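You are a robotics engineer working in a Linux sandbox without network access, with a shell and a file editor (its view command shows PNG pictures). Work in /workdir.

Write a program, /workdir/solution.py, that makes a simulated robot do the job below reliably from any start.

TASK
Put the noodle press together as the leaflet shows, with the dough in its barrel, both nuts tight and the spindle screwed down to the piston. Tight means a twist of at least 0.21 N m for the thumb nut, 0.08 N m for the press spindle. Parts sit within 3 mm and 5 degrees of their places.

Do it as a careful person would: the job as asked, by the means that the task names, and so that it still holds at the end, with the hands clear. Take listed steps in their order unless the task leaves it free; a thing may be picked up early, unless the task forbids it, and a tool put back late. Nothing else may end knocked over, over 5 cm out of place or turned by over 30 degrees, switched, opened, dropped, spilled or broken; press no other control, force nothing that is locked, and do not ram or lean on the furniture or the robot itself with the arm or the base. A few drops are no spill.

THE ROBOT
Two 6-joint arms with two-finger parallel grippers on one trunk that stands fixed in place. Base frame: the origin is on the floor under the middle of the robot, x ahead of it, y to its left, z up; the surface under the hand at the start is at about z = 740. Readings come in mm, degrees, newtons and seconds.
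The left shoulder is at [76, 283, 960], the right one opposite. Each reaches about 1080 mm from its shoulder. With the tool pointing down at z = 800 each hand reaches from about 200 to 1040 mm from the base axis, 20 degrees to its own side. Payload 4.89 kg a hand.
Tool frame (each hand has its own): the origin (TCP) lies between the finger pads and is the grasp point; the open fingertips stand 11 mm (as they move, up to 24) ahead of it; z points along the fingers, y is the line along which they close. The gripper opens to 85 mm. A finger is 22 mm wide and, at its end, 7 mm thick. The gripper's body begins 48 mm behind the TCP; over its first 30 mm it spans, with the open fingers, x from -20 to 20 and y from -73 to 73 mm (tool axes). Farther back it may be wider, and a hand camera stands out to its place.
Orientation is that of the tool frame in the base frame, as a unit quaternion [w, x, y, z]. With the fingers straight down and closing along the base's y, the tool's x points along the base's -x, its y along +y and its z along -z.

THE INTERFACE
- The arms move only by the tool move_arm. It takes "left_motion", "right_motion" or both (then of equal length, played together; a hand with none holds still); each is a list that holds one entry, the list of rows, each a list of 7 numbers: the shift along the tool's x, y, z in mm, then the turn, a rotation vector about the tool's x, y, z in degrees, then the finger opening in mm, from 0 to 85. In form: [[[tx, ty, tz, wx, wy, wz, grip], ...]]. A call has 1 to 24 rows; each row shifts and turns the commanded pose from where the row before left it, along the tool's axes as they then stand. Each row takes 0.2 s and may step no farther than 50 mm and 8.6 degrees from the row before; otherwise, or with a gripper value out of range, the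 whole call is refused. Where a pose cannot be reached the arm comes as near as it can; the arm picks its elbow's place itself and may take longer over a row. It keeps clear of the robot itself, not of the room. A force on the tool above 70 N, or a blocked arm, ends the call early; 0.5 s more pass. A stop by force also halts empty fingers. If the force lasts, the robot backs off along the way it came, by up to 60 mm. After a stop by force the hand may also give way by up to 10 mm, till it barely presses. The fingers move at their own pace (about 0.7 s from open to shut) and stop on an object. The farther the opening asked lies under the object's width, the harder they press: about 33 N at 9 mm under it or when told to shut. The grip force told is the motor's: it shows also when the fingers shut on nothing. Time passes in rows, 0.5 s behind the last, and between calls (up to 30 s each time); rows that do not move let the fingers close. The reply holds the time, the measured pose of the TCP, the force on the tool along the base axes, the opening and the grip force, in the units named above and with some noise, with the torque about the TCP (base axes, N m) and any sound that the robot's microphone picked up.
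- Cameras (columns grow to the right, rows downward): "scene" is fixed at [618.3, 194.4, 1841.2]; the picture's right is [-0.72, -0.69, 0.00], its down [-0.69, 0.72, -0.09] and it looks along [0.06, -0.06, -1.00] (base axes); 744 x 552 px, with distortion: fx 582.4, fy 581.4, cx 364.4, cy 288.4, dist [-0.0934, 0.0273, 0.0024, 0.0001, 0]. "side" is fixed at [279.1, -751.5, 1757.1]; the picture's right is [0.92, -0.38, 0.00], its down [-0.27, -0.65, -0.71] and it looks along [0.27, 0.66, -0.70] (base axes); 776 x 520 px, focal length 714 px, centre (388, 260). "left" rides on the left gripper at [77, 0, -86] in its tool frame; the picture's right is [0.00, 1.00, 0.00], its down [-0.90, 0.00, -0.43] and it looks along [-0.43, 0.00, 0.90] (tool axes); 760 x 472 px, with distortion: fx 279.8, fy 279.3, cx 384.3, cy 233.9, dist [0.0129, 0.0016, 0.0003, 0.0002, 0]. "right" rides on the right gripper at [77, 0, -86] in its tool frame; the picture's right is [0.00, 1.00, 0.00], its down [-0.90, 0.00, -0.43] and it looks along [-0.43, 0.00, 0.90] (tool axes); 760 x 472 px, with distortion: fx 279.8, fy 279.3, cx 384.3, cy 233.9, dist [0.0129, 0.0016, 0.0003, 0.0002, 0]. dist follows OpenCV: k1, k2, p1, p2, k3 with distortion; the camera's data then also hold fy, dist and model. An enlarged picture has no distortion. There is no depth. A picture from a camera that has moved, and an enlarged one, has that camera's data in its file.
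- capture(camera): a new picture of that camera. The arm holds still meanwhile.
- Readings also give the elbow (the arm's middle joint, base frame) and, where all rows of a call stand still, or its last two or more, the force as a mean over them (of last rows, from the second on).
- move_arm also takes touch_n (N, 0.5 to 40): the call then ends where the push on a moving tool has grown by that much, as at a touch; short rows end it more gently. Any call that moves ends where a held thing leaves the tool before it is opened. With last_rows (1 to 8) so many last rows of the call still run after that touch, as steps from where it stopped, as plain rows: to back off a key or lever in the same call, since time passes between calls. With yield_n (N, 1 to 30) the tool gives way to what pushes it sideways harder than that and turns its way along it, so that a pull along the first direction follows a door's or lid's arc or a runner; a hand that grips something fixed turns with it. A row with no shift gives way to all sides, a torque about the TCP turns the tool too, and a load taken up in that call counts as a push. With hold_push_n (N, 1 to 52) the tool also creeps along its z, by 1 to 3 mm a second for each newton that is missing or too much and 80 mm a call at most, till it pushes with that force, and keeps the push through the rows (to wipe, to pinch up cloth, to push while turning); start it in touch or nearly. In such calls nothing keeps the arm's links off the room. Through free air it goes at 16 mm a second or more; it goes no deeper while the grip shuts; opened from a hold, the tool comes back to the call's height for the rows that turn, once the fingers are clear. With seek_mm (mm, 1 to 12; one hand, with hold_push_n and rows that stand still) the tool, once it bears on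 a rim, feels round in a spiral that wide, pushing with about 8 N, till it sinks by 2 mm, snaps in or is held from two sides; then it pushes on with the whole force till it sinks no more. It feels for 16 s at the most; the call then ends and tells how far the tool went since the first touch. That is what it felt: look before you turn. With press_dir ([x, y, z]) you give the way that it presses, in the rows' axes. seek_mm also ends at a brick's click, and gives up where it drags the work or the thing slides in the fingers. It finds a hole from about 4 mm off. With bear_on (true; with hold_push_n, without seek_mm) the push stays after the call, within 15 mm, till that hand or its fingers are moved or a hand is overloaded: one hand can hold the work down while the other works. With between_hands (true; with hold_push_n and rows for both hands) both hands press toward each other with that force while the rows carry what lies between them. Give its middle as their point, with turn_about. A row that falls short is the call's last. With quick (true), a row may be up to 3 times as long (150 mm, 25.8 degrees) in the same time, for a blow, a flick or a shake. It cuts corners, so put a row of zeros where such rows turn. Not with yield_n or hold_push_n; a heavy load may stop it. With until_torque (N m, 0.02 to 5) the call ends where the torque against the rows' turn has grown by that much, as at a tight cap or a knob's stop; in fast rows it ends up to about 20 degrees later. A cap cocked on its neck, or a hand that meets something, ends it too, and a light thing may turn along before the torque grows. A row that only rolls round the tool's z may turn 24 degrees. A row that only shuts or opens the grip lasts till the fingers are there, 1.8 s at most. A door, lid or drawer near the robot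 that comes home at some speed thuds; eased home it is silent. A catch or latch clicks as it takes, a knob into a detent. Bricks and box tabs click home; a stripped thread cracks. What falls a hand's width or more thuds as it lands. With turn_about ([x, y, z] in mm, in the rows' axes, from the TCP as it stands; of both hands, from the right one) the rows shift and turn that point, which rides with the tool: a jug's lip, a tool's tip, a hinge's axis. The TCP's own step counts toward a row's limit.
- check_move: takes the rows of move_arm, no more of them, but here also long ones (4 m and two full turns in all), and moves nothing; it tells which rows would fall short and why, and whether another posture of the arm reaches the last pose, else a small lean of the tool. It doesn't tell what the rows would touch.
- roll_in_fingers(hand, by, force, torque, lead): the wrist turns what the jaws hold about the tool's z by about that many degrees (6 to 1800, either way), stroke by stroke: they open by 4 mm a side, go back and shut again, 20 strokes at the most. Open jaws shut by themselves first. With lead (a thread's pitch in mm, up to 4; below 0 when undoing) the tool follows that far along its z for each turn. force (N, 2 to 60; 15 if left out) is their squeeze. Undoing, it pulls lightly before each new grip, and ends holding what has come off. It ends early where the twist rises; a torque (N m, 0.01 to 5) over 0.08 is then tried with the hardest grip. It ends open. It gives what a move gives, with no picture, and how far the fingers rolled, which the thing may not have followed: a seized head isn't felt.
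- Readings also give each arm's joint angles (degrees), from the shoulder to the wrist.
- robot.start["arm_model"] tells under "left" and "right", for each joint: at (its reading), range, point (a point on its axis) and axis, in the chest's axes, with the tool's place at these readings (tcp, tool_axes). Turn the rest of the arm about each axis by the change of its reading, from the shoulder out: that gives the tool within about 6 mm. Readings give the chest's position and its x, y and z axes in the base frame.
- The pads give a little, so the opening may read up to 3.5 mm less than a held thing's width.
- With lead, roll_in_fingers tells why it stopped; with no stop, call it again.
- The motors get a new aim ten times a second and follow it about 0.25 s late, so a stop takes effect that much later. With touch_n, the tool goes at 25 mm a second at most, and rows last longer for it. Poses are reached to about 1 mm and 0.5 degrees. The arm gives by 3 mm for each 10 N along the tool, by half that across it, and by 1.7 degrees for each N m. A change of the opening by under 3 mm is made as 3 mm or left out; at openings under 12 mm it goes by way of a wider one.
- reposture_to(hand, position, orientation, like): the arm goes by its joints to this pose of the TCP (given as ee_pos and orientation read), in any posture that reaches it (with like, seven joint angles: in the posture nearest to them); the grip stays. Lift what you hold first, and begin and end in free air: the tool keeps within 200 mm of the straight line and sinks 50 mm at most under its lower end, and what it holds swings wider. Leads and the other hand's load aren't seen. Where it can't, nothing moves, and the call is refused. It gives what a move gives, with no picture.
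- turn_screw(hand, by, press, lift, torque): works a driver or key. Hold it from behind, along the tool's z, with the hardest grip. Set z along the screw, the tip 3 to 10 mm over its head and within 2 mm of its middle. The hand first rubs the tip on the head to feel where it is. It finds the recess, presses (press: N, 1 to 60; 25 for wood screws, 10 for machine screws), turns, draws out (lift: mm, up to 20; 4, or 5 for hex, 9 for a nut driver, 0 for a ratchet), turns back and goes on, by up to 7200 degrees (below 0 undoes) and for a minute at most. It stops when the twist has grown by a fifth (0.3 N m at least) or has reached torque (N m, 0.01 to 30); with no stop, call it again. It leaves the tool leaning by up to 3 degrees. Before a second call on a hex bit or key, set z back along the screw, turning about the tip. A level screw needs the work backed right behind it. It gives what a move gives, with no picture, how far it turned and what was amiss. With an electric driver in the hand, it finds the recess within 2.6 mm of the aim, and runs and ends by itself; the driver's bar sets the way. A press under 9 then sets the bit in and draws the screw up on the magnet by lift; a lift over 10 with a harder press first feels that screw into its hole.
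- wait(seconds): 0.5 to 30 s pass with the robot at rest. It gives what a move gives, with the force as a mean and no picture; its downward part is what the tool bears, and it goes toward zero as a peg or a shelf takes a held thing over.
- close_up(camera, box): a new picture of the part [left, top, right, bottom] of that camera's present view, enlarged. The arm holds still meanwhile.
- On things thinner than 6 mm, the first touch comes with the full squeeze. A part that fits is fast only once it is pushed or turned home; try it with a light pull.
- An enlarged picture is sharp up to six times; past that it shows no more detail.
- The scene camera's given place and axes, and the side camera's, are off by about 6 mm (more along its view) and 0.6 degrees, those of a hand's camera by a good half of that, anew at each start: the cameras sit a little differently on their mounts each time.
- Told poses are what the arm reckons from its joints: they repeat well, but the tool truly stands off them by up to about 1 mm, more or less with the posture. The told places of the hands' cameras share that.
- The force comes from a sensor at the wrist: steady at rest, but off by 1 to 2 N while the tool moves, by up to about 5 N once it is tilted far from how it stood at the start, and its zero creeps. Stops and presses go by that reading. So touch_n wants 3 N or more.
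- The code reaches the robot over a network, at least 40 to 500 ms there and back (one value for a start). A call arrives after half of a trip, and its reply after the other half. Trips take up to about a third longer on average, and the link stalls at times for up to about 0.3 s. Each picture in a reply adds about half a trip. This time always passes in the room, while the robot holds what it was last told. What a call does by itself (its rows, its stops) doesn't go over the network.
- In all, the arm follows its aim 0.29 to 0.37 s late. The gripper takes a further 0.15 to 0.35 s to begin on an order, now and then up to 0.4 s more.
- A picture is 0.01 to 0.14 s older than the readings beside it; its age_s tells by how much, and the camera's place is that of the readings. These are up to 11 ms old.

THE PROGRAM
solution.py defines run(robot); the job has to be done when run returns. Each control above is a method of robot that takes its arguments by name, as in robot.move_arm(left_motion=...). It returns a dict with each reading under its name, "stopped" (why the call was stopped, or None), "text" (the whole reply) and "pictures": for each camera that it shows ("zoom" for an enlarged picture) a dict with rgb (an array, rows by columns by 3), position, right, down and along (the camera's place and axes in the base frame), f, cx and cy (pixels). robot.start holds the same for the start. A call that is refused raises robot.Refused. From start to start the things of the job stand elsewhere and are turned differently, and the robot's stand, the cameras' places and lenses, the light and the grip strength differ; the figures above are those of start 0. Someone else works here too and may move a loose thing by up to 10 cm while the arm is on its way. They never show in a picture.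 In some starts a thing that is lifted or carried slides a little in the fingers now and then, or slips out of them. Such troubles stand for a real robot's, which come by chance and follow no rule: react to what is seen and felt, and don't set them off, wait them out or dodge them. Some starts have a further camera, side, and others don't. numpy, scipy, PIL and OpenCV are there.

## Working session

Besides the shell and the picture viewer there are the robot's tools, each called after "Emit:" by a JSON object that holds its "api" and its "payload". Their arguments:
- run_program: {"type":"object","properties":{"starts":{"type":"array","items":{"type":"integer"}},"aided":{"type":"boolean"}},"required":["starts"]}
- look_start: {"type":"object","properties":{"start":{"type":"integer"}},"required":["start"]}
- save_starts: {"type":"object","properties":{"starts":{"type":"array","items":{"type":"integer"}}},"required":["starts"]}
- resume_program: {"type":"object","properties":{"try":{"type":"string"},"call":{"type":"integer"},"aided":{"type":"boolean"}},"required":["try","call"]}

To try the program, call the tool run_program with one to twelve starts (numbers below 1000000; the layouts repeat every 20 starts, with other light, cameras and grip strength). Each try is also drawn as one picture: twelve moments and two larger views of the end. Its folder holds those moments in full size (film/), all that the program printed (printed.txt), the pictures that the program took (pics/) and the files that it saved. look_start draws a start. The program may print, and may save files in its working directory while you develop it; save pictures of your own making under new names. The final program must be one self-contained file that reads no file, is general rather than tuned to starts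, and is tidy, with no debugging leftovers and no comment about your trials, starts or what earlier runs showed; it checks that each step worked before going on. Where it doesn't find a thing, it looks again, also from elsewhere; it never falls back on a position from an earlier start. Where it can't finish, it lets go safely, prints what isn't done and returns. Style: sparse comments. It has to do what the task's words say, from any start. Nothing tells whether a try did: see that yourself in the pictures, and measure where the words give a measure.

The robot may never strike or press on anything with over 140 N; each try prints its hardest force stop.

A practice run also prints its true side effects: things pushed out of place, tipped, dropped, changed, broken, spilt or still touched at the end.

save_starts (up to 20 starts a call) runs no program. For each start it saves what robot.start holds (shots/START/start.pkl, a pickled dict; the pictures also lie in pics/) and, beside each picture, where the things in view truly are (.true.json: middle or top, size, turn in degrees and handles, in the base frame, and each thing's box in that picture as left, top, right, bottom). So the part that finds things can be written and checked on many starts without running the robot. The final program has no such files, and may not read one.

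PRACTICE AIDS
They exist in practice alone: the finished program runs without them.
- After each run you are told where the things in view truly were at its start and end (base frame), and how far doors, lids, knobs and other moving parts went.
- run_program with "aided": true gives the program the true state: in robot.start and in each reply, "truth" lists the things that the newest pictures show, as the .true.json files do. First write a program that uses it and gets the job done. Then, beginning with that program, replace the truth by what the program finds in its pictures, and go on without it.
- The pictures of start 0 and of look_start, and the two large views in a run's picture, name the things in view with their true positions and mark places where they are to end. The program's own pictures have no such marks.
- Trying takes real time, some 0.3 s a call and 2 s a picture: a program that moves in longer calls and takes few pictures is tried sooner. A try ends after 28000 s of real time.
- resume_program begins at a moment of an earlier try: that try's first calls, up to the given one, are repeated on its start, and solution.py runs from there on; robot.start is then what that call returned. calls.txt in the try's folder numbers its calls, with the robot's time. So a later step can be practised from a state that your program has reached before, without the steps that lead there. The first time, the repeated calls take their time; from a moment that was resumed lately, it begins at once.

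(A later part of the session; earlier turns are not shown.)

```bash
cd /workdir; wc -l src/*.py; cat src/10_geometry.py src/20_parts.py
```

```text
  255 src/10_geometry.py
  117 src/20_parts.py
  107 src/30_arm.py
  289 src/40_vision.py
  124 src/50_hand.py
  253 src/60_world.py
  197 src/70_plan.py
  317 src/80_job.py
 1659 total
"""Assembles the noodle press: finds each part by its outline, plans a grasp, fits it and checks it."""
import itertools
from collections import namedtuple
from functools import cache

import cv2
import numpy as np
from scipy.optimize import least_squares
from scipy.spatial import cKDTree
from scipy.spatial.distance import cdist
from scipy.spatial.transform import Rotation

norm = np.linalg.norm
UP = np.array([0.0, 0.0, 1.0])
DICE = np.random.default_rng(0)
PAINTS = ["table", "red", "brass", "wood", "green", "dough", "light", "black", "steel"]


# ---------------------------------------------------------------- poses (4 x 4, mm and degrees)

def shift(x=0.0, y=0.0, z=0.0):
    T = np.eye(4)
    T[:3, 3] = x, y, z
    return T


def turn(x=0.0, y=0.0, z=0.0):
    T = np.eye(4)
    T[:3, :3] = cv2.Rodrigues(np.radians([x, y, z]).astype(float))[0]
    return T


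def inv(T):
    out = np.eye(4)
    out[:3, :3] = T[:3, :3].T
    out[:3, 3] = -T[:3, :3].T @ T[:3, 3]
    return out


def apply(T, X):
    return np.asarray(X, float) @ T[:3, :3].T + T[:3, 3]


def at(T, position):
    out = T.copy()
    out[:3, 3] = position
    return out


def rotvec(T):
    return np.degrees(Rotation.from_matrix(T[:3, :3]).as_rotvec())


def unit(v):
    return v / (norm(v, axis=-1, keepdims=True) + 1e-12)


def wrap(angle):
    return (angle + 180) % 360 - 180


def heading(v):
    return np.degrees(np.arctan2(v[1], v[0]))


def lean(T):
    return np.degrees(np.arccos(np.clip(T[2, 2], -1, 1)))


def between(A, B, share):
    return at(A @ turn(*(rotvec(inv(A) @ B) * share)), A[:3, 3] + share * (B[:3, 3] - A[:3, 3]))


def spread(low, high, step):
    n = max(1, int(np.ceil(abs(high - low) / step)))
    return low + (np.arange(n) + 0.5) * (high - low) / n


# ---------------------------------------------------------------- solids

def rounded_loop(length, width, corner, step):
    """Points and outward normals round a rectangle with rounded corners."""
    a, b = length / 2 - corner, width / 2 - corner
    centres = np.array([[a, b], [-a, b], [-a, -b], [a, -b]])
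    points, normals = [], []
    for k in range(4):
        if corner > 0:
            angle = spread(k * np.pi / 2, (k + 1) * np.pi / 2, min(step / corner, 0.8))
            n = np.c_[np.cos(angle), np.sin(angle)]
            points.append(centres[k] + corner * n)
            normals.append(n)
        side = centres[(k + 1) % 4] - centres[k]
        if norm(side) > 1e-6:
            share = spread(0, 1, step / norm(side))[:, None]
            n = np.tile(unit(np.array([side[1], -side[0]])), (len(share), 1))
            points.append(centres[k] + share * side + corner * n)
            normals.append(n)
    return np.vstack(points), np.vstack(normals)


def rounded_distance(xy, length, width, corner):
    qx, qy = np.abs(xy[..., 0]) - length / 2 + corner, np.abs(xy[..., 1]) - width / 2 + corner
    return np.hypot(np.maximum(qx, 0), np.maximum(qy, 0)) + np.minimum(np.maximum(qx, qy), 0) - corner


def lifted(xy, z):
    return np.c_[xy, np.broadcast_to(z, len(xy))]


def level_edge(xy, normals, z):
    return np.c_[lifted(xy, z), -normals[:, 1], normals[:, 0], np.zeros(len(xy))]


class Lathe:
    """A solid turned about z; the profile lists (radius, height) anticlockwise."""

    def __init__(self, paint, profile, frame=np.eye(4)):
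        self.paint, self.frame = paint, frame
        self.profile = np.array(profile, float)
        self.sides = list(zip(self.profile, np.roll(self.profile, -1, 0)))
        self.origin = np.array([-20.0, self.profile[:, 1].min() - 4])
        polygon = self.profile.copy()
        polygon[polygon[:, 0] == 0, 0] = -19
        mask = np.zeros(((polygon.max(0) + 4 - self.origin) * 10).astype(int)[::-1], np.uint8)
        cv2.fillPoly(mask, [np.round((polygon - self.origin) * 10).astype(np.int32)], 1)
        self.table = (cv2.distanceTransform(1 - mask, cv2.DIST_L2, 5)
                      - cv2.distanceTransform(mask, cv2.DIST_L2, 5)) / 10

    def distance(self, X):
        column = ((np.hypot(X[..., 0], X[..., 1]) - self.origin[0]) * 10 + 0.5).astype(int)
        row = ((X[..., 2] - self.origin[1]) * 10 + 0.5).astype(int)
        return self.table[row.clip(0, self.table.shape[0] - 1), column.clip(0, self.table.shape[1] - 1)]

    def creases(self, step):
        return [level_edge(*rounded_loop(2 * r, 2 * r, r, step), z) for r, z in self.profile if r > 0]

    def limbs(self, eye, step):
        edges = []
        for a, b in self.sides:
            if b[1] - a[1] < 2.5:
                continue
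            cosine = (a[0] + (b[0] - a[0]) / (b[1] - a[1]) * (eye[2] - a[1])) / (norm(eye[:2]) + 1e-9)
            if abs(cosine) < 0.95:
                rz = a + spread(0, 1, step / norm(b - a))[:, None] * (b - a)
                for sign in (1, -1):
                    angle = np.arctan2(eye[1], eye[0]) + sign * np.arccos(cosine)
                    plane = np.array([[np.cos(angle), np.sin(angle), 0], UP])
                    edges.append(np.c_[rz @ plane, np.tile(unit(b - a) @ plane, (len(rz), 1))])
        return edges

    def skin(self, step):
        patches = []
        for a, b in self.sides:
            if a[0] + b[0] > 0:
                slope = unit(b - a)
                for r, z in a + spread(0, 1, step / norm(b - a))[:, None] * (b - a):
                    xy, n = rounded_loop(2 * r, 2 * r, r, step)
                    patches.append(np.c_[lifted(xy, z), lifted(n * slope[1], -slope[0])])
        return patches


class Slab:
    """A rounded rectangle between two heights; a hole is (x, width, corner radius, chamfer)."""

    def __init__(self, paint, length, width, low, high, corner=0.0, holes=(), frame=np.eye(4), bevel=0.0):
        self.paint, self.frame, self.bevel = paint, frame, bevel
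        self.size, self.low, self.high, self.holes = (length, width, corner), low, high, holes

    def distance(self, X):
        above = X[..., 2] - self.high
        d = rounded_distance(X, *self.size)
        d = np.maximum(np.maximum(d, (d + above + self.bevel) * 0.7), np.maximum(self.low - X[..., 2], above))
        for x, width, corner, chamfer in self.holes:
            inner = -rounded_distance(X - [x, 0, 0], width, width, corner)
            d = np.maximum(d, np.maximum(inner, (inner + above + chamfer) * 0.7))
        return d

    def creases(self, step):
        length, width, corner = self.size
        edges = [level_edge(*rounded_loop(length - 2 * less, width - 2 * less, max(corner - less, 0), step), z)
                 for less, z in {(0, self.low), (0, self.high - self.bevel), (self.bevel, self.high)}]
        for x, width, corner, chamfer in self.holes:
            for wider, z in {(0, self.high - chamfer), (chamfer, self.high), (0, self.low + chamfer)}:
                xy, n = rounded_loop(width + 2 * wider, width + 2 * wider, corner and corner + wider, step)
                edges.append(level_edge(xy + [x, 0], n, z))
        return edges

    def limbs(self, eye, step):
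        length, width, corner = self.size
        xy = rounded_loop(length, width, max(corner, 0.01), 2.0)[0]
        bearing = wrap(heading((xy - eye[:2]).T) - heading(-eye[:2]))
        z = spread(self.low, self.high - self.bevel, step)
        return [np.c_[lifted(np.tile(xy[k], (len(z), 1)), z), np.tile(UP, (len(z), 1))]
                for k in (bearing.argmin(), bearing.argmax()) if np.ptp(bearing) < 170]

    def skin(self, step):
        length, width, _ = self.size
        xy, n = rounded_loop(*self.size, step)
        patches = [np.c_[lifted(xy, z), lifted(n, 0)] for z in spread(self.low, self.high, step)]
        xy = np.array(list(itertools.product(spread(-length / 2, length / 2, step),
                                             spread(-width / 2, width / 2, step))))
        xy = xy[self.distance(lifted(xy, self.high - 1)) < -0.5]
        return patches + [np.c_[lifted(xy, z), lifted(0 * xy, up)] for z, up in ((self.low, -1), (self.high, 1))]


def moved(T, rows):
    return np.c_[apply(T, rows[:, :3]), rows[:, 3:6] @ T[:3, :3].T, rows[:, 6:]]


def box_span(low, high, X, ray):
    """Where rays from the points X enter and leave a box."""
    a, b = (low - X) / (ray + 1e-9), (high - X) / (ray + 1e-9)
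    return np.minimum(a, b).max(-1).clip(0.5), np.maximum(a, b).min(-1)


class Shape:
    """A union of solids. Edges are rows of point and tangent, the skin rows of point, normal and paint."""

    def __init__(self, *solids):
        self.solids = solids
        skins = [(moved(s.frame, np.vstack(s.skin(4.0))), PAINTS.index(s.paint)) for s in solids]
        skin = np.vstack([np.c_[rows, np.full(len(rows), paint)] for rows, paint in skins])
        self.skin = DICE.permutation(skin[self.distance(skin[:, :3] + 0.5 * skin[:, 3:6]) > 0])
        self.points = np.vstack([self.skin[:, :3], self.creases(4.0)[:, :3]])
        self.low, self.high = self.points.min(0), self.points.max(0)
        self.middle = (self.low + self.high) / 2
        self.radius = norm(self.points - self.middle, axis=1).max()

    def distance(self, X):
        return np.min([s.distance(apply(inv(s.frame), X)) for s in self.solids], axis=0)

    @cache
    def creases(self, step):
        return np.vstack([moved(s.frame, np.vstack(s.creases(step))) for s in self.solids])

    def hides(self, X, eye):
        ray = unit(eye - X)
        first, last = box_span(self.low, self.high, X, ray)
        hidden = last > first
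        if hidden.any():
            first, last = first[hidden, None], last[hidden, None]
            way = first + (last - first) * np.linspace(0, 1, 32) ** np.where(first < 1, 1.6, 1)
            hidden[hidden] = (self.distance(X[hidden, None] + way[..., None] * ray[hidden, None]) < -0.25).any(1)
        return hidden

    def outline(self, eye, step):
        limbs = [moved(s.frame, edge) for s in self.solids for edge in s.limbs(apply(inv(s.frame), eye), step)]
        edges = np.vstack([self.creases(step)] + limbs)
        return edges[~self.hides(edges[:, :3], eye)]

    def face(self, eye, count):
        ray = unit(eye - self.skin[:, :3])
        facing = (ray * self.skin[:, 3:6]).sum(1)
        skin = self.skin[facing > 0.2 + 0.8 * (np.arange(len(facing)) * 0.618 % 1)][:count]
        return skin[~self.hides(skin[:, :3], eye)]


# ---------------------------------------------------------------- the things of the job

def rod(paint, radius, low, high, chamfer=0.0, frame=np.eye(4)):
    corners = [(radius - chamfer, low), (radius, low + chamfer), (radius, high - chamfer), (radius - chamfer, high)]
    return Lathe(paint, [(0, low), *dict.fromkeys(corners), (0, high)], frame)


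COLUMN_OFFSET = 66.0
HOLDER_SOCKETS = (-70, -15, 15, 70)
COLUMN_HOLES = [(x, 10.8, 5.4, 1.1) for x in (-COLUMN_OFFSET, COLUMN_OFFSET)]
HANDLE = shift(z=79.6) @ turn(x=90)
SHAPES = {
    "foot": Shape(
        Slab("red", 190, 120, 0, 14, 26, bevel=0.6),
        Lathe("red", [(37.4, 14), (40.8, 14), (40.8, 17.7), (37.4, 17.7)]),
        *[Slab("red", 30, 30, 14, 38, 4.5, [(0, 18.5, 0, 1.3)], shift(x)) for x in (-COLUMN_OFFSET, COLUMN_OFFSET)]),
    "holder": Shape(Slab("wood", 210, 70, 0, 38, 6)),
    "rest": Shape(Slab("wood", 68, 20, 0, 6), *[Slab("wood", 12, 150, 0, 16, frame=shift(x)) for x in (-40, 40)]),
    "saucer": Shape(Lathe("green", [(0, 0), (28, 0), (42, 12), (28, 4), (0, 4)])),
    "dish": Shape(Lathe("steel", [(0, 0), (34, 0), (46, 29), (44.8, 29), (33.2, 1.2), (0, 1.2)])),
    "column": Shape(Slab("steel", 18, 18, 0, 66), rod("steel", 5, 66, 180), rod("steel", 4, 180, 198)),
    "plate": Shape(Slab("light", 168, 56, 0, 8, 20.5, [*COLUMN_HOLES, (0, 40, 20, 1.3)])),
    "die": Shape(Lathe("brass", [(0, 0), (18.2, 0), (19.6, 1.4), (19.6, 8), (27, 8), (27, 21), (24, 21),
                                 (22.5, 19.5), (22.5, 12), (0, 12)])),
    "barrel": Shape(Lathe("steel", [(19, 0), (22, 0), (22, 58), (24.5, 58), (24.5, 62), (20.5, 62), (19, 60.5)])),
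    "dough": Shape(Lathe("dough", [(0, 0), (13, 0), (16.5, 5), (16.5, 45), (13, 50), (0, 50)])),
    "piston": Shape(rod("light", 18.5, 0, 16, 1.5), rod("light", 9, 14, 36, 1.2)),
    "tube": Shape(Lathe("light", [(6.75, 0), (11, 0), (11, 94), (6.75, 94), (5.5, 92.7), (5.5, 1.3)])),
    "bar": Shape(Slab("red", 168, 32, 0, 12, 14, [*COLUMN_HOLES, (0, 15, 7.5, 0)]),
                 Lathe("brass", [(7.5, 12), (13.9, 12), (13.9, 22), (9, 22), (7.5, 20.5)])),
    "nut": Shape(Lathe("brass", [(5.5, 0), (9, 0), (9, 4), (4.2, 4), (4.2, 1.3)]),
                 Lathe("black", [(4.2, 4), (14.8, 4), (14.8, 17), (5.5, 17), (4.2, 15.7)])),
    "spindle": Shape(rod("steel", 6.8, 0, 66, 1.2), rod("black", 14, 65, 92.3, 1.2),
                     rod("steel", 5, -32, 32, frame=HANDLE),
                     rod("black", 7.2, -51.3, -31, frame=HANDLE), rod("black", 7.2, 31, 51.3, frame=HANDLE)),
}

# The turn about its axis after which a thing looks the same again; the others are round.
SPIN = {"foot": 180, "holder": 180, "rest": 180, "column": 90, "plate": 180, "bar": 180, "spindle": 180}
REVERSIBLE = {"tube", "dough", "plate"}

# The ways in which a thing can rest, the usual one first, and those in which it may be put down.
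UPRIGHT, LYING, UPTURNED = np.eye(4), turn(y=90), turn(x=180)
ATTITUDES = {kind: [UPRIGHT] for kind in SHAPES} | {
    "dish": [UPRIGHT, UPTURNED], "column": [UPRIGHT, LYING], "die": [UPRIGHT, LYING, UPTURNED],
    "barrel": [UPRIGHT, turn(y=87.5), UPTURNED], "dough": [UPRIGHT, LYING], "tube": [UPRIGHT, LYING],
    "piston": [UPRIGHT, LYING, turn(y=115), UPTURNED], "nut": [UPRIGHT, LYING, UPTURNED],
    "bar": [UPRIGHT, turn(x=90), turn(y=172)], "spindle": [LYING, turn(y=50), UPTURNED]}
RESTS = {"column": [LYING], "spindle": [LYING], "barrel": ATTITUDES["barrel"][:2],
         **dict.fromkeys(["die", "dough", "piston", "tube", "nut"], [UPRIGHT, LYING])}

# A way to hold a part: the frame between the pads, the width there, how far the fingertips reach past it,
# the turns about the part's axis and the tilts about the closing line that are possible, and a cost.
Hold = namedtuple("Hold", "frame width depth turns tilts cost")
ROUND, SQUARE, ENDS = range(0, 360, 15), range(0, 360, 90), (0, 180)
STEEP, ANY = (0, 15, 30), (0, 15, 30, 45, 60, 75, 90, 120, 135, 150, 180)
HOLDS = {
    "dish": [Hold(shift(0, 42, 22) @ turn(x=-22), 5, 10, ROUND, (0, 15), 0)],
    "column": [Hold(shift(z=165), 10, 15, ROUND, STEEP, 0), Hold(shift(z=56), 18, 3, SQUARE, (45, 60, 75, 90, 120), 2),
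               Hold(shift(z=88), 10, 2, ROUND, (45, 60, 75, 90, 120), 4)],
    "plate": [*[Hold(shift(0, y, 4), 11, 6, ENDS, STEEP, 0) for y in (-22.5, 22.5)],
              Hold(shift(z=4), 56, 4, ENDS, STEEP, 4)],
    "die": [Hold(shift(z=15), 54, 4.5, ROUND, ANY, 0)],
    "barrel": [Hold(shift(z=58), 49, 17, ROUND, (0, 15), 0), Hold(shift(z=32), 44, 10, ROUND, ANY[3:], 2)],
    "dough": [Hold(shift(z=42), 33, 8, ROUND, ANY[:7], 0), Hold(shift(z=28), 33, 8, ROUND, ANY[:7], 1)],
    "piston": [Hold(shift(z=28), 18, 8, ROUND, ANY[:7], 0), Hold(shift(z=9), 37, 6, ROUND, ANY, 2)],
    "tube": [Hold(shift(z=80), 22, 14, ROUND, ANY[:4], 0), Hold(shift(z=55), 22, 6, ROUND, ANY[3:8], 1)],
    "bar": [Hold(shift(z=6), 32, 4, ENDS, ANY[:4], 0),
            *[Hold(shift(x, 0, 6), 32, 4, ENDS, ANY[:4], 3) for x in (-28, 28)],
            *[Hold(shift(x, 8 * y, 6) @ turn(x=-90 * y) @ turn(z=half), 12, 6, ENDS, STEEP, 3)
              for x in (-30, 30) for y in (-1, 1) for half in ENDS]],
    "nut": [Hold(shift(z=10.5), 30, 7.5, ROUND, ANY, 0)],
    "spindle": [Hold(shift(z=47), 14, 6.5, ENDS, (55, 70, 90, 110, 125), 0),
                Hold(shift(z=81) @ turn(z=90), 28, 4, ENDS, (0,), 0)],
}

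# The leaflet's steps: the place along and above the foot, how far the part slides to get there,
# and how far above it the hand lets go.
Step = namedtuple("Step", "kind along height slide short")
STEPS = [Step("dish", 0, 14, 12, 0), *[Step("column", x, 14, 24, 0) for x in (COLUMN_OFFSET, -COLUMN_OFFSET)],
         Step("plate", 0, 80, 132, 0), Step("die", 0, 80, 8, 0), Step("barrel", 0, 92, 9, 0),
         Step("dough", 0, 92, 62, 33), Step("piston", 0, 142, 12, 2),
         *[Step("tube", x, 88, 124, 0) for x in (-COLUMN_OFFSET, COLUMN_OFFSET)], Step("bar", 0, 182, 30, 0),
         *[Step("nut", x, 194, 18, 7) for x in (COLUMN_OFFSET, -COLUMN_OFFSET)], Step("spindle", 0, 178, 26, 16)]

# Pitch, the wrist's roll at the end of a stroke, the lift that frees the fingers, and the final twist in N m.
Thread = namedtuple("Thread", "pitch end lift twist")
THREADS = {"nut": Thread(1.25, -160, 0, 0.3), "spindle": Thread(4.0, -90, 32, 0.14)}


class Thing:
    def __init__(self, kind, pose=None):
        self.kind, self.shape, self.step = kind, SHAPES[kind], None
        self.strayed, self.decoys = False, []
        self.place(pose)

    def place(self, pose):
        self.pose = pose
        if pose is not None:
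            self.points, self.middle = apply(pose, self.shape.points), apply(pose, self.shape.middle)

    def lose(self):
        self.pose, self.strayed = None, True


def both_ways(kind, pose):
    return [pose, pose @ shift(z=SHAPES[kind].high[2]) @ UPTURNED] if kind in REVERSIBLE else [pose]


def aligned(kind, pose, like):
    """The pose, turned by one of the thing's symmetries to resemble another."""
    pose = max(both_ways(kind, pose), key=lambda T: T[:3, 2] @ like[:3, 2])
    R = inv(pose) @ like
    angle, period = heading([R[0, 0] + R[1, 1], R[1, 0] - R[0, 1]]), SPIN.get(kind, 1e-6)
    return pose @ turn(z=round(angle / period) * period)
```

```bash
cd /workdir; cat src/30_arm.py src/50_hand.py
```

```text
# ---------------------------------------------------------------- the arms' geometry

DOWN = np.diag([-1.0, 1.0, -1.0, 1.0])
INWARD = {"left": -1, "right": 1}
UPPER_ARM, FOREARM, WRIST_SIDE, WRIST_LINK, TOOL_LENGTH = 425.0, 392.0, 134.0, 100.0, 242.0
BODY = np.array([[[-150, -560, 0], [-80, -80, 0]], [[150, 560, 870], [80, 80, 1500]]])
JOINT_RANGE = np.array([[-75, -85, 22, -40, -68, -165], [75, 102, 152, 255, 68, 165]])


def arm_base(side):
    return np.array([60.0, -420.0 * INWARD[side], 960.0])


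def posture(side, T, slack=0.0):
    """Swing, shoulder, elbow, pitch, tilt and roll that put the tool at T, or None out of reach."""
    wrist = T[:3, 3] - TOOL_LENGTH * T[:3, 2] - arm_base(side)
    out = np.hypot(*wrist[:2])
    if out < WRIST_SIDE + 30:
        return None
    swing = heading(wrist) - INWARD[side] * np.degrees(np.arcsin(WRIST_SIDE / out))
    M = turn(z=-swing) @ T @ DOWN
    pitch, tilt, roll = np.arctan2(M[0, 2], M[2, 2]), -np.arcsin(M[1, 2].clip(-1, 1)), np.arctan2(M[1, 0], M[1, 1])
    ahead = np.sqrt(out ** 2 - WRIST_SIDE ** 2) - WRIST_LINK * np.cos(pitch)
    above = wrist[2] + WRIST_LINK * np.sin(pitch)
    elbow = np.arccos(np.clip((ahead ** 2 + above ** 2 - UPPER_ARM ** 2 - FOREARM ** 2)
                              / (2 * UPPER_ARM * FOREARM), -1, 1))
    shoulder = np.arctan2(ahead, above) - np.arctan2(FOREARM * np.sin(elbow), UPPER_ARM + FOREARM * np.cos(elbow))
    q = np.r_[swing, np.degrees([shoulder, elbow, pitch, tilt, roll])]
    joints = np.r_[q[:3], q[1] + q[2] - q[3], q[4:]]
    return q if (joints > JOINT_RANGE[0] - slack).all() and (joints < JOINT_RANGE[1] + slack).all() else None


def joint_frames(side, q):
    """Frames at the shoulder, the elbow, the end of the forearm, the wrist and the tool."""
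    shoulder = shift(*arm_base(side)) @ turn(z=q[0]) @ turn(y=q[1])
    elbow = shoulder @ shift(z=UPPER_ARM) @ turn(y=q[2])
    forearm = elbow @ shift(z=FOREARM) @ turn(y=q[3] - q[1] - q[2])
    wrist = forearm @ shift(WRIST_LINK, INWARD[side] * WRIST_SIDE) @ turn(x=q[4]) @ turn(z=q[5]) @ DOWN
    return shoulder, elbow, forearm, wrist, wrist @ shift(z=TOOL_LENGTH)


def ball_row(frame, start, end, radius):
    count = int(norm(np.subtract(end, start)) / 35) + 2
    return np.c_[np.linspace(start, end, count), np.full(count, radius), np.full(count, frame)]


# Balls that wrap the links of the right arm: centre, radius and the joint frame they ride on.
LINK_BALLS = np.vstack([
    ball_row(0, (0, 0, 0), (0, 160, 0), 66), ball_row(0, (0, 138, 0), (0, 138, 425), 55),
    ball_row(1, (0, 25, 0), (0, 150, 0), 63), ball_row(1, (0, 7, 0), (0, 7, 392), 45),
    ball_row(2, (0, -12, 0), (0, 134, 0), 46), ball_row(2, (-18, 134, 0), (100, 134, 0), 46),
    ball_row(3, (0, 0, -20), (0, 0, 115), 46)])


def link_balls(side, q):
    frames = np.array(joint_frames(side, q))[LINK_BALLS[:, 4].astype(int)]
    centres = np.einsum("nij,nj->ni", frames[:, :3, :3], LINK_BALLS[:, :3] * [1, INWARD[side], 1])
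    return centres + frames[:, :3, 3], LINK_BALLS[:, 3]


def fingertip(opening):
    return np.sqrt(57.15 ** 2 - (opening / 2 - 4.9) ** 2) - 32.9


@cache
def gripper_boxes(opening):
    """Lower and upper corners of the boxes that make up half a gripper (y > 0), in the tool frame."""
    y, z = opening / 2, fingertip(opening)
    boxes = np.array([
        [-11, y, z - 7, 11, y + 7.5, z], [-11, y, z - 40, 11, y + 14, z - 6],
        [-13.5, y, z - 45, 13.5, y + 24, z - 33], [-19.5, 0.8 * y, z - 58, 19.5, y + 32, z - 40],
        [-20, 0.5 * y, -50, 20, 0.65 * y + 46, z - 56], [-20, 0, -95, 20, 0.25 * y + 63, -48],
        [-38, 0, -150, 38, 43, -76], [-57, 0, -120, 0, 22, -70], [30, 0, -122, 102, 14, -78]])
    boxes[boxes[:, 1] == 0, 1] = -1
    return boxes[:, :3], boxes[:, 3:]


FAR = 30.0


def box_gap(low, high, X, radius=0.0):
    outside = np.maximum(np.maximum(low - X[:, None], X[:, None] - high), 0)
    return (np.sqrt((outside ** 2).sum(2).min(1)) - radius).min(initial=FAR)


def gripper_gap(tool, opening, X, radius=0.0):
    local = apply(inv(tool), X)
    local[:, 1] = np.abs(local[:, 1])
    low, high = gripper_boxes(opening)
    near = ((local > low.min(0) - FAR - radius) & (local < high.max(0) + FAR + radius)).all(1)
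    return box_gap(low, high, local[near], radius)


def gripper_reach(tool, opening, direction):
    """How far the gripper extends in a direction of the base frame."""
    x, y, z = direction @ tool[:3, :3]
    return direction @ tool[:3, 3] + np.maximum(*(c * [x, abs(y), z] for c in gripper_boxes(opening))).sum(1).max()


def effort(side, A, B):
    """About how many seconds the way between two poses takes."""
    a, b = posture(side, A, slack=9), posture(side, B)
    if a is None or b is None:
        return np.inf
    return max(norm(A[:3, 3] - B[:3, 3]) / 200, norm(np.r_[(b - a)[3:5], (b - a)[[0, 5]].sum()]) / 42)


# ---------------------------------------------------------------- driving the robot

class Setback(Exception):
    """Something did not go as planned; the job looks again and goes on from what it finds."""


class Link:
    """The robot with its latest readings."""

    def __init__(self, robot):
        self.robot, self.readings = robot, {}
        self.call("wait", seconds=0.5)

    def call(self, control, **arguments):
        try:
            reply = getattr(self.robot, control)(**arguments)
        except self.robot.Refused as refusal:
            raise Setback(f"{control} was refused: {refusal}") from refusal
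        self.readings.update(reply)
        return reply

    def close_up(self, camera, size, low, high):
        extent = np.minimum(np.max((high - low) / size) * size, size - 1)
        low = np.clip((low + high - extent) / 2, 0, size - extent)
        return developed(self.call("close_up", camera=camera, box=[int(v) for v in (*low, *(low + extent))]))


MOUNT = shift(77, 0, -86) @ turn(y=-25.5) @ turn(z=90)
Load = namedtuple("Load", "thing grip width")


class Hand:
    def __init__(self, link, side):
        self.link, self.side, self.load, self.mount, self.bias = link, side, None, MOUNT, np.zeros(3)
        self.opening = min(round(self.width), 85)
        self.wide = developed(link.call("capture", camera=side))
        self.offsets = [(self.wide.pose @ inv(MOUNT))[:3, 3] - self.reading("ee_pos")]
        self.table_tone = None

    def reading(self, name):
        return np.array(self.link.readings[f"{self.side}_{name}"], float)

    @property
    def pose(self):
        T = shift(*self.reading("ee_pos") + np.mean(self.offsets, axis=0) + self.bias)
        T[:3, :3] = Rotation.from_quat(np.roll(self.reading("orientation"), -1)).as_matrix()
        return T

    @property
    def width(self):
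        return float(self.reading("grip_width"))

    @property
    def span(self):
        return self.load.width if self.load else self.opening

    def holds(self):
        if self.load.thing.kind == "dough":
            return self.reading("gripper_force") > 0.8
        return self.reading("gripper_force") > 8 and max(self.load.width - 7, 1.5) < self.width < self.load.width + 7

    def check_load(self):
        if self.load and not self.holds():
            self.load = None
            raise Setback("it slipped out of the fingers")

    def run(self, steps, **guards):
        """Plays steps of the tool and tells whether they were cut short."""
        rows = [[*map(float, step), float(self.opening)][:7] for step in steps]
        return any(self.link.call("move_arm", **{f"{self.side}_motion": [rows[k:k + 24]]}, **guards)["stopped"]
                   for k in range(0, len(rows), 24))

    def follow(self, poses, **guards):
        moves = [inv(a) @ b for a, b in zip([self.pose, *poses], poses)]
        return self.run([[*T[:3, 3], *rotvec(T)] for T in moves], **guards)

    def line(self, goal, step=25.0, **guards):
        start = self.pose
        count = int(max(norm(goal[:3, 3] - start[:3, 3]) / step, norm(rotvec(inv(start) @ goal)) / 4)) + 1
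        return self.follow([between(start, goal, (k + 1) / count) for k in range(count)], **guards)

    def aim(self, goal, point):
        """Brings a point that rides with the tool to where it is when the tool is at the goal."""
        if norm((goal - self.pose)[:3, 3]) > 3 or norm(rotvec(inv(goal) @ self.pose)[:2]) > 0.7:
            self.line(goal, 15.0)
        for _ in range(3):
            miss = apply(goal, point) - apply(self.pose, point)
            if norm(miss * [1, 1, 0.6]) > 0.7:
                self.line(shift(*miss) @ self.pose)

    def roll(self, angle, pace=24.0, pitch=0.0, **guards):
        count = int(abs(angle) / pace) + 1
        return self.run([np.array([0, 0, pitch / 360, 0, 0, 1]) * angle / count] * count, **guards)

    def feel(self, goal, force):
        return self.line(goal, 5.0 + norm(goal[:3, 3] - self.pose[:3, 3]) // 110 * 5, touch_n=force)

    def grip(self, opening):
        self.opening = opening
        self.run([np.zeros(6)])

    def twist(self):
        self.run([np.zeros(6)] * 3)
        return self.reading("moment")[2]

    def view(self, tool):
        return View(tool @ self.mount, self.wide.lens, self.wide.size, (tool, self.span))

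    def snap(self, points=None, margin=0.0):
        """A picture from the hand's camera: the whole view, or a close-up of some points."""
        if points is None:
            picture = developed(self.link.call("capture", camera=self.side))
        else:
            view = self.view(self.pose)
            uv, margin = view.project(points), margin * view.scale(points.mean(0))
            margin = np.maximum(margin, (view.size / 6 - np.ptp(uv, axis=0)) / 2)
            picture = self.link.close_up(self.side, view.size, uv.min(0) - margin, uv.max(0) + margin)
        tool = picture.pose @ inv(MOUNT)
        self.offsets.append(tool[:3, 3] - self.reading("ee_pos"))
        tool = shift(*self.bias) @ tool
        picture.pose, picture.gripper = tool @ self.mount, (tool, round(self.width))
        return picture
```

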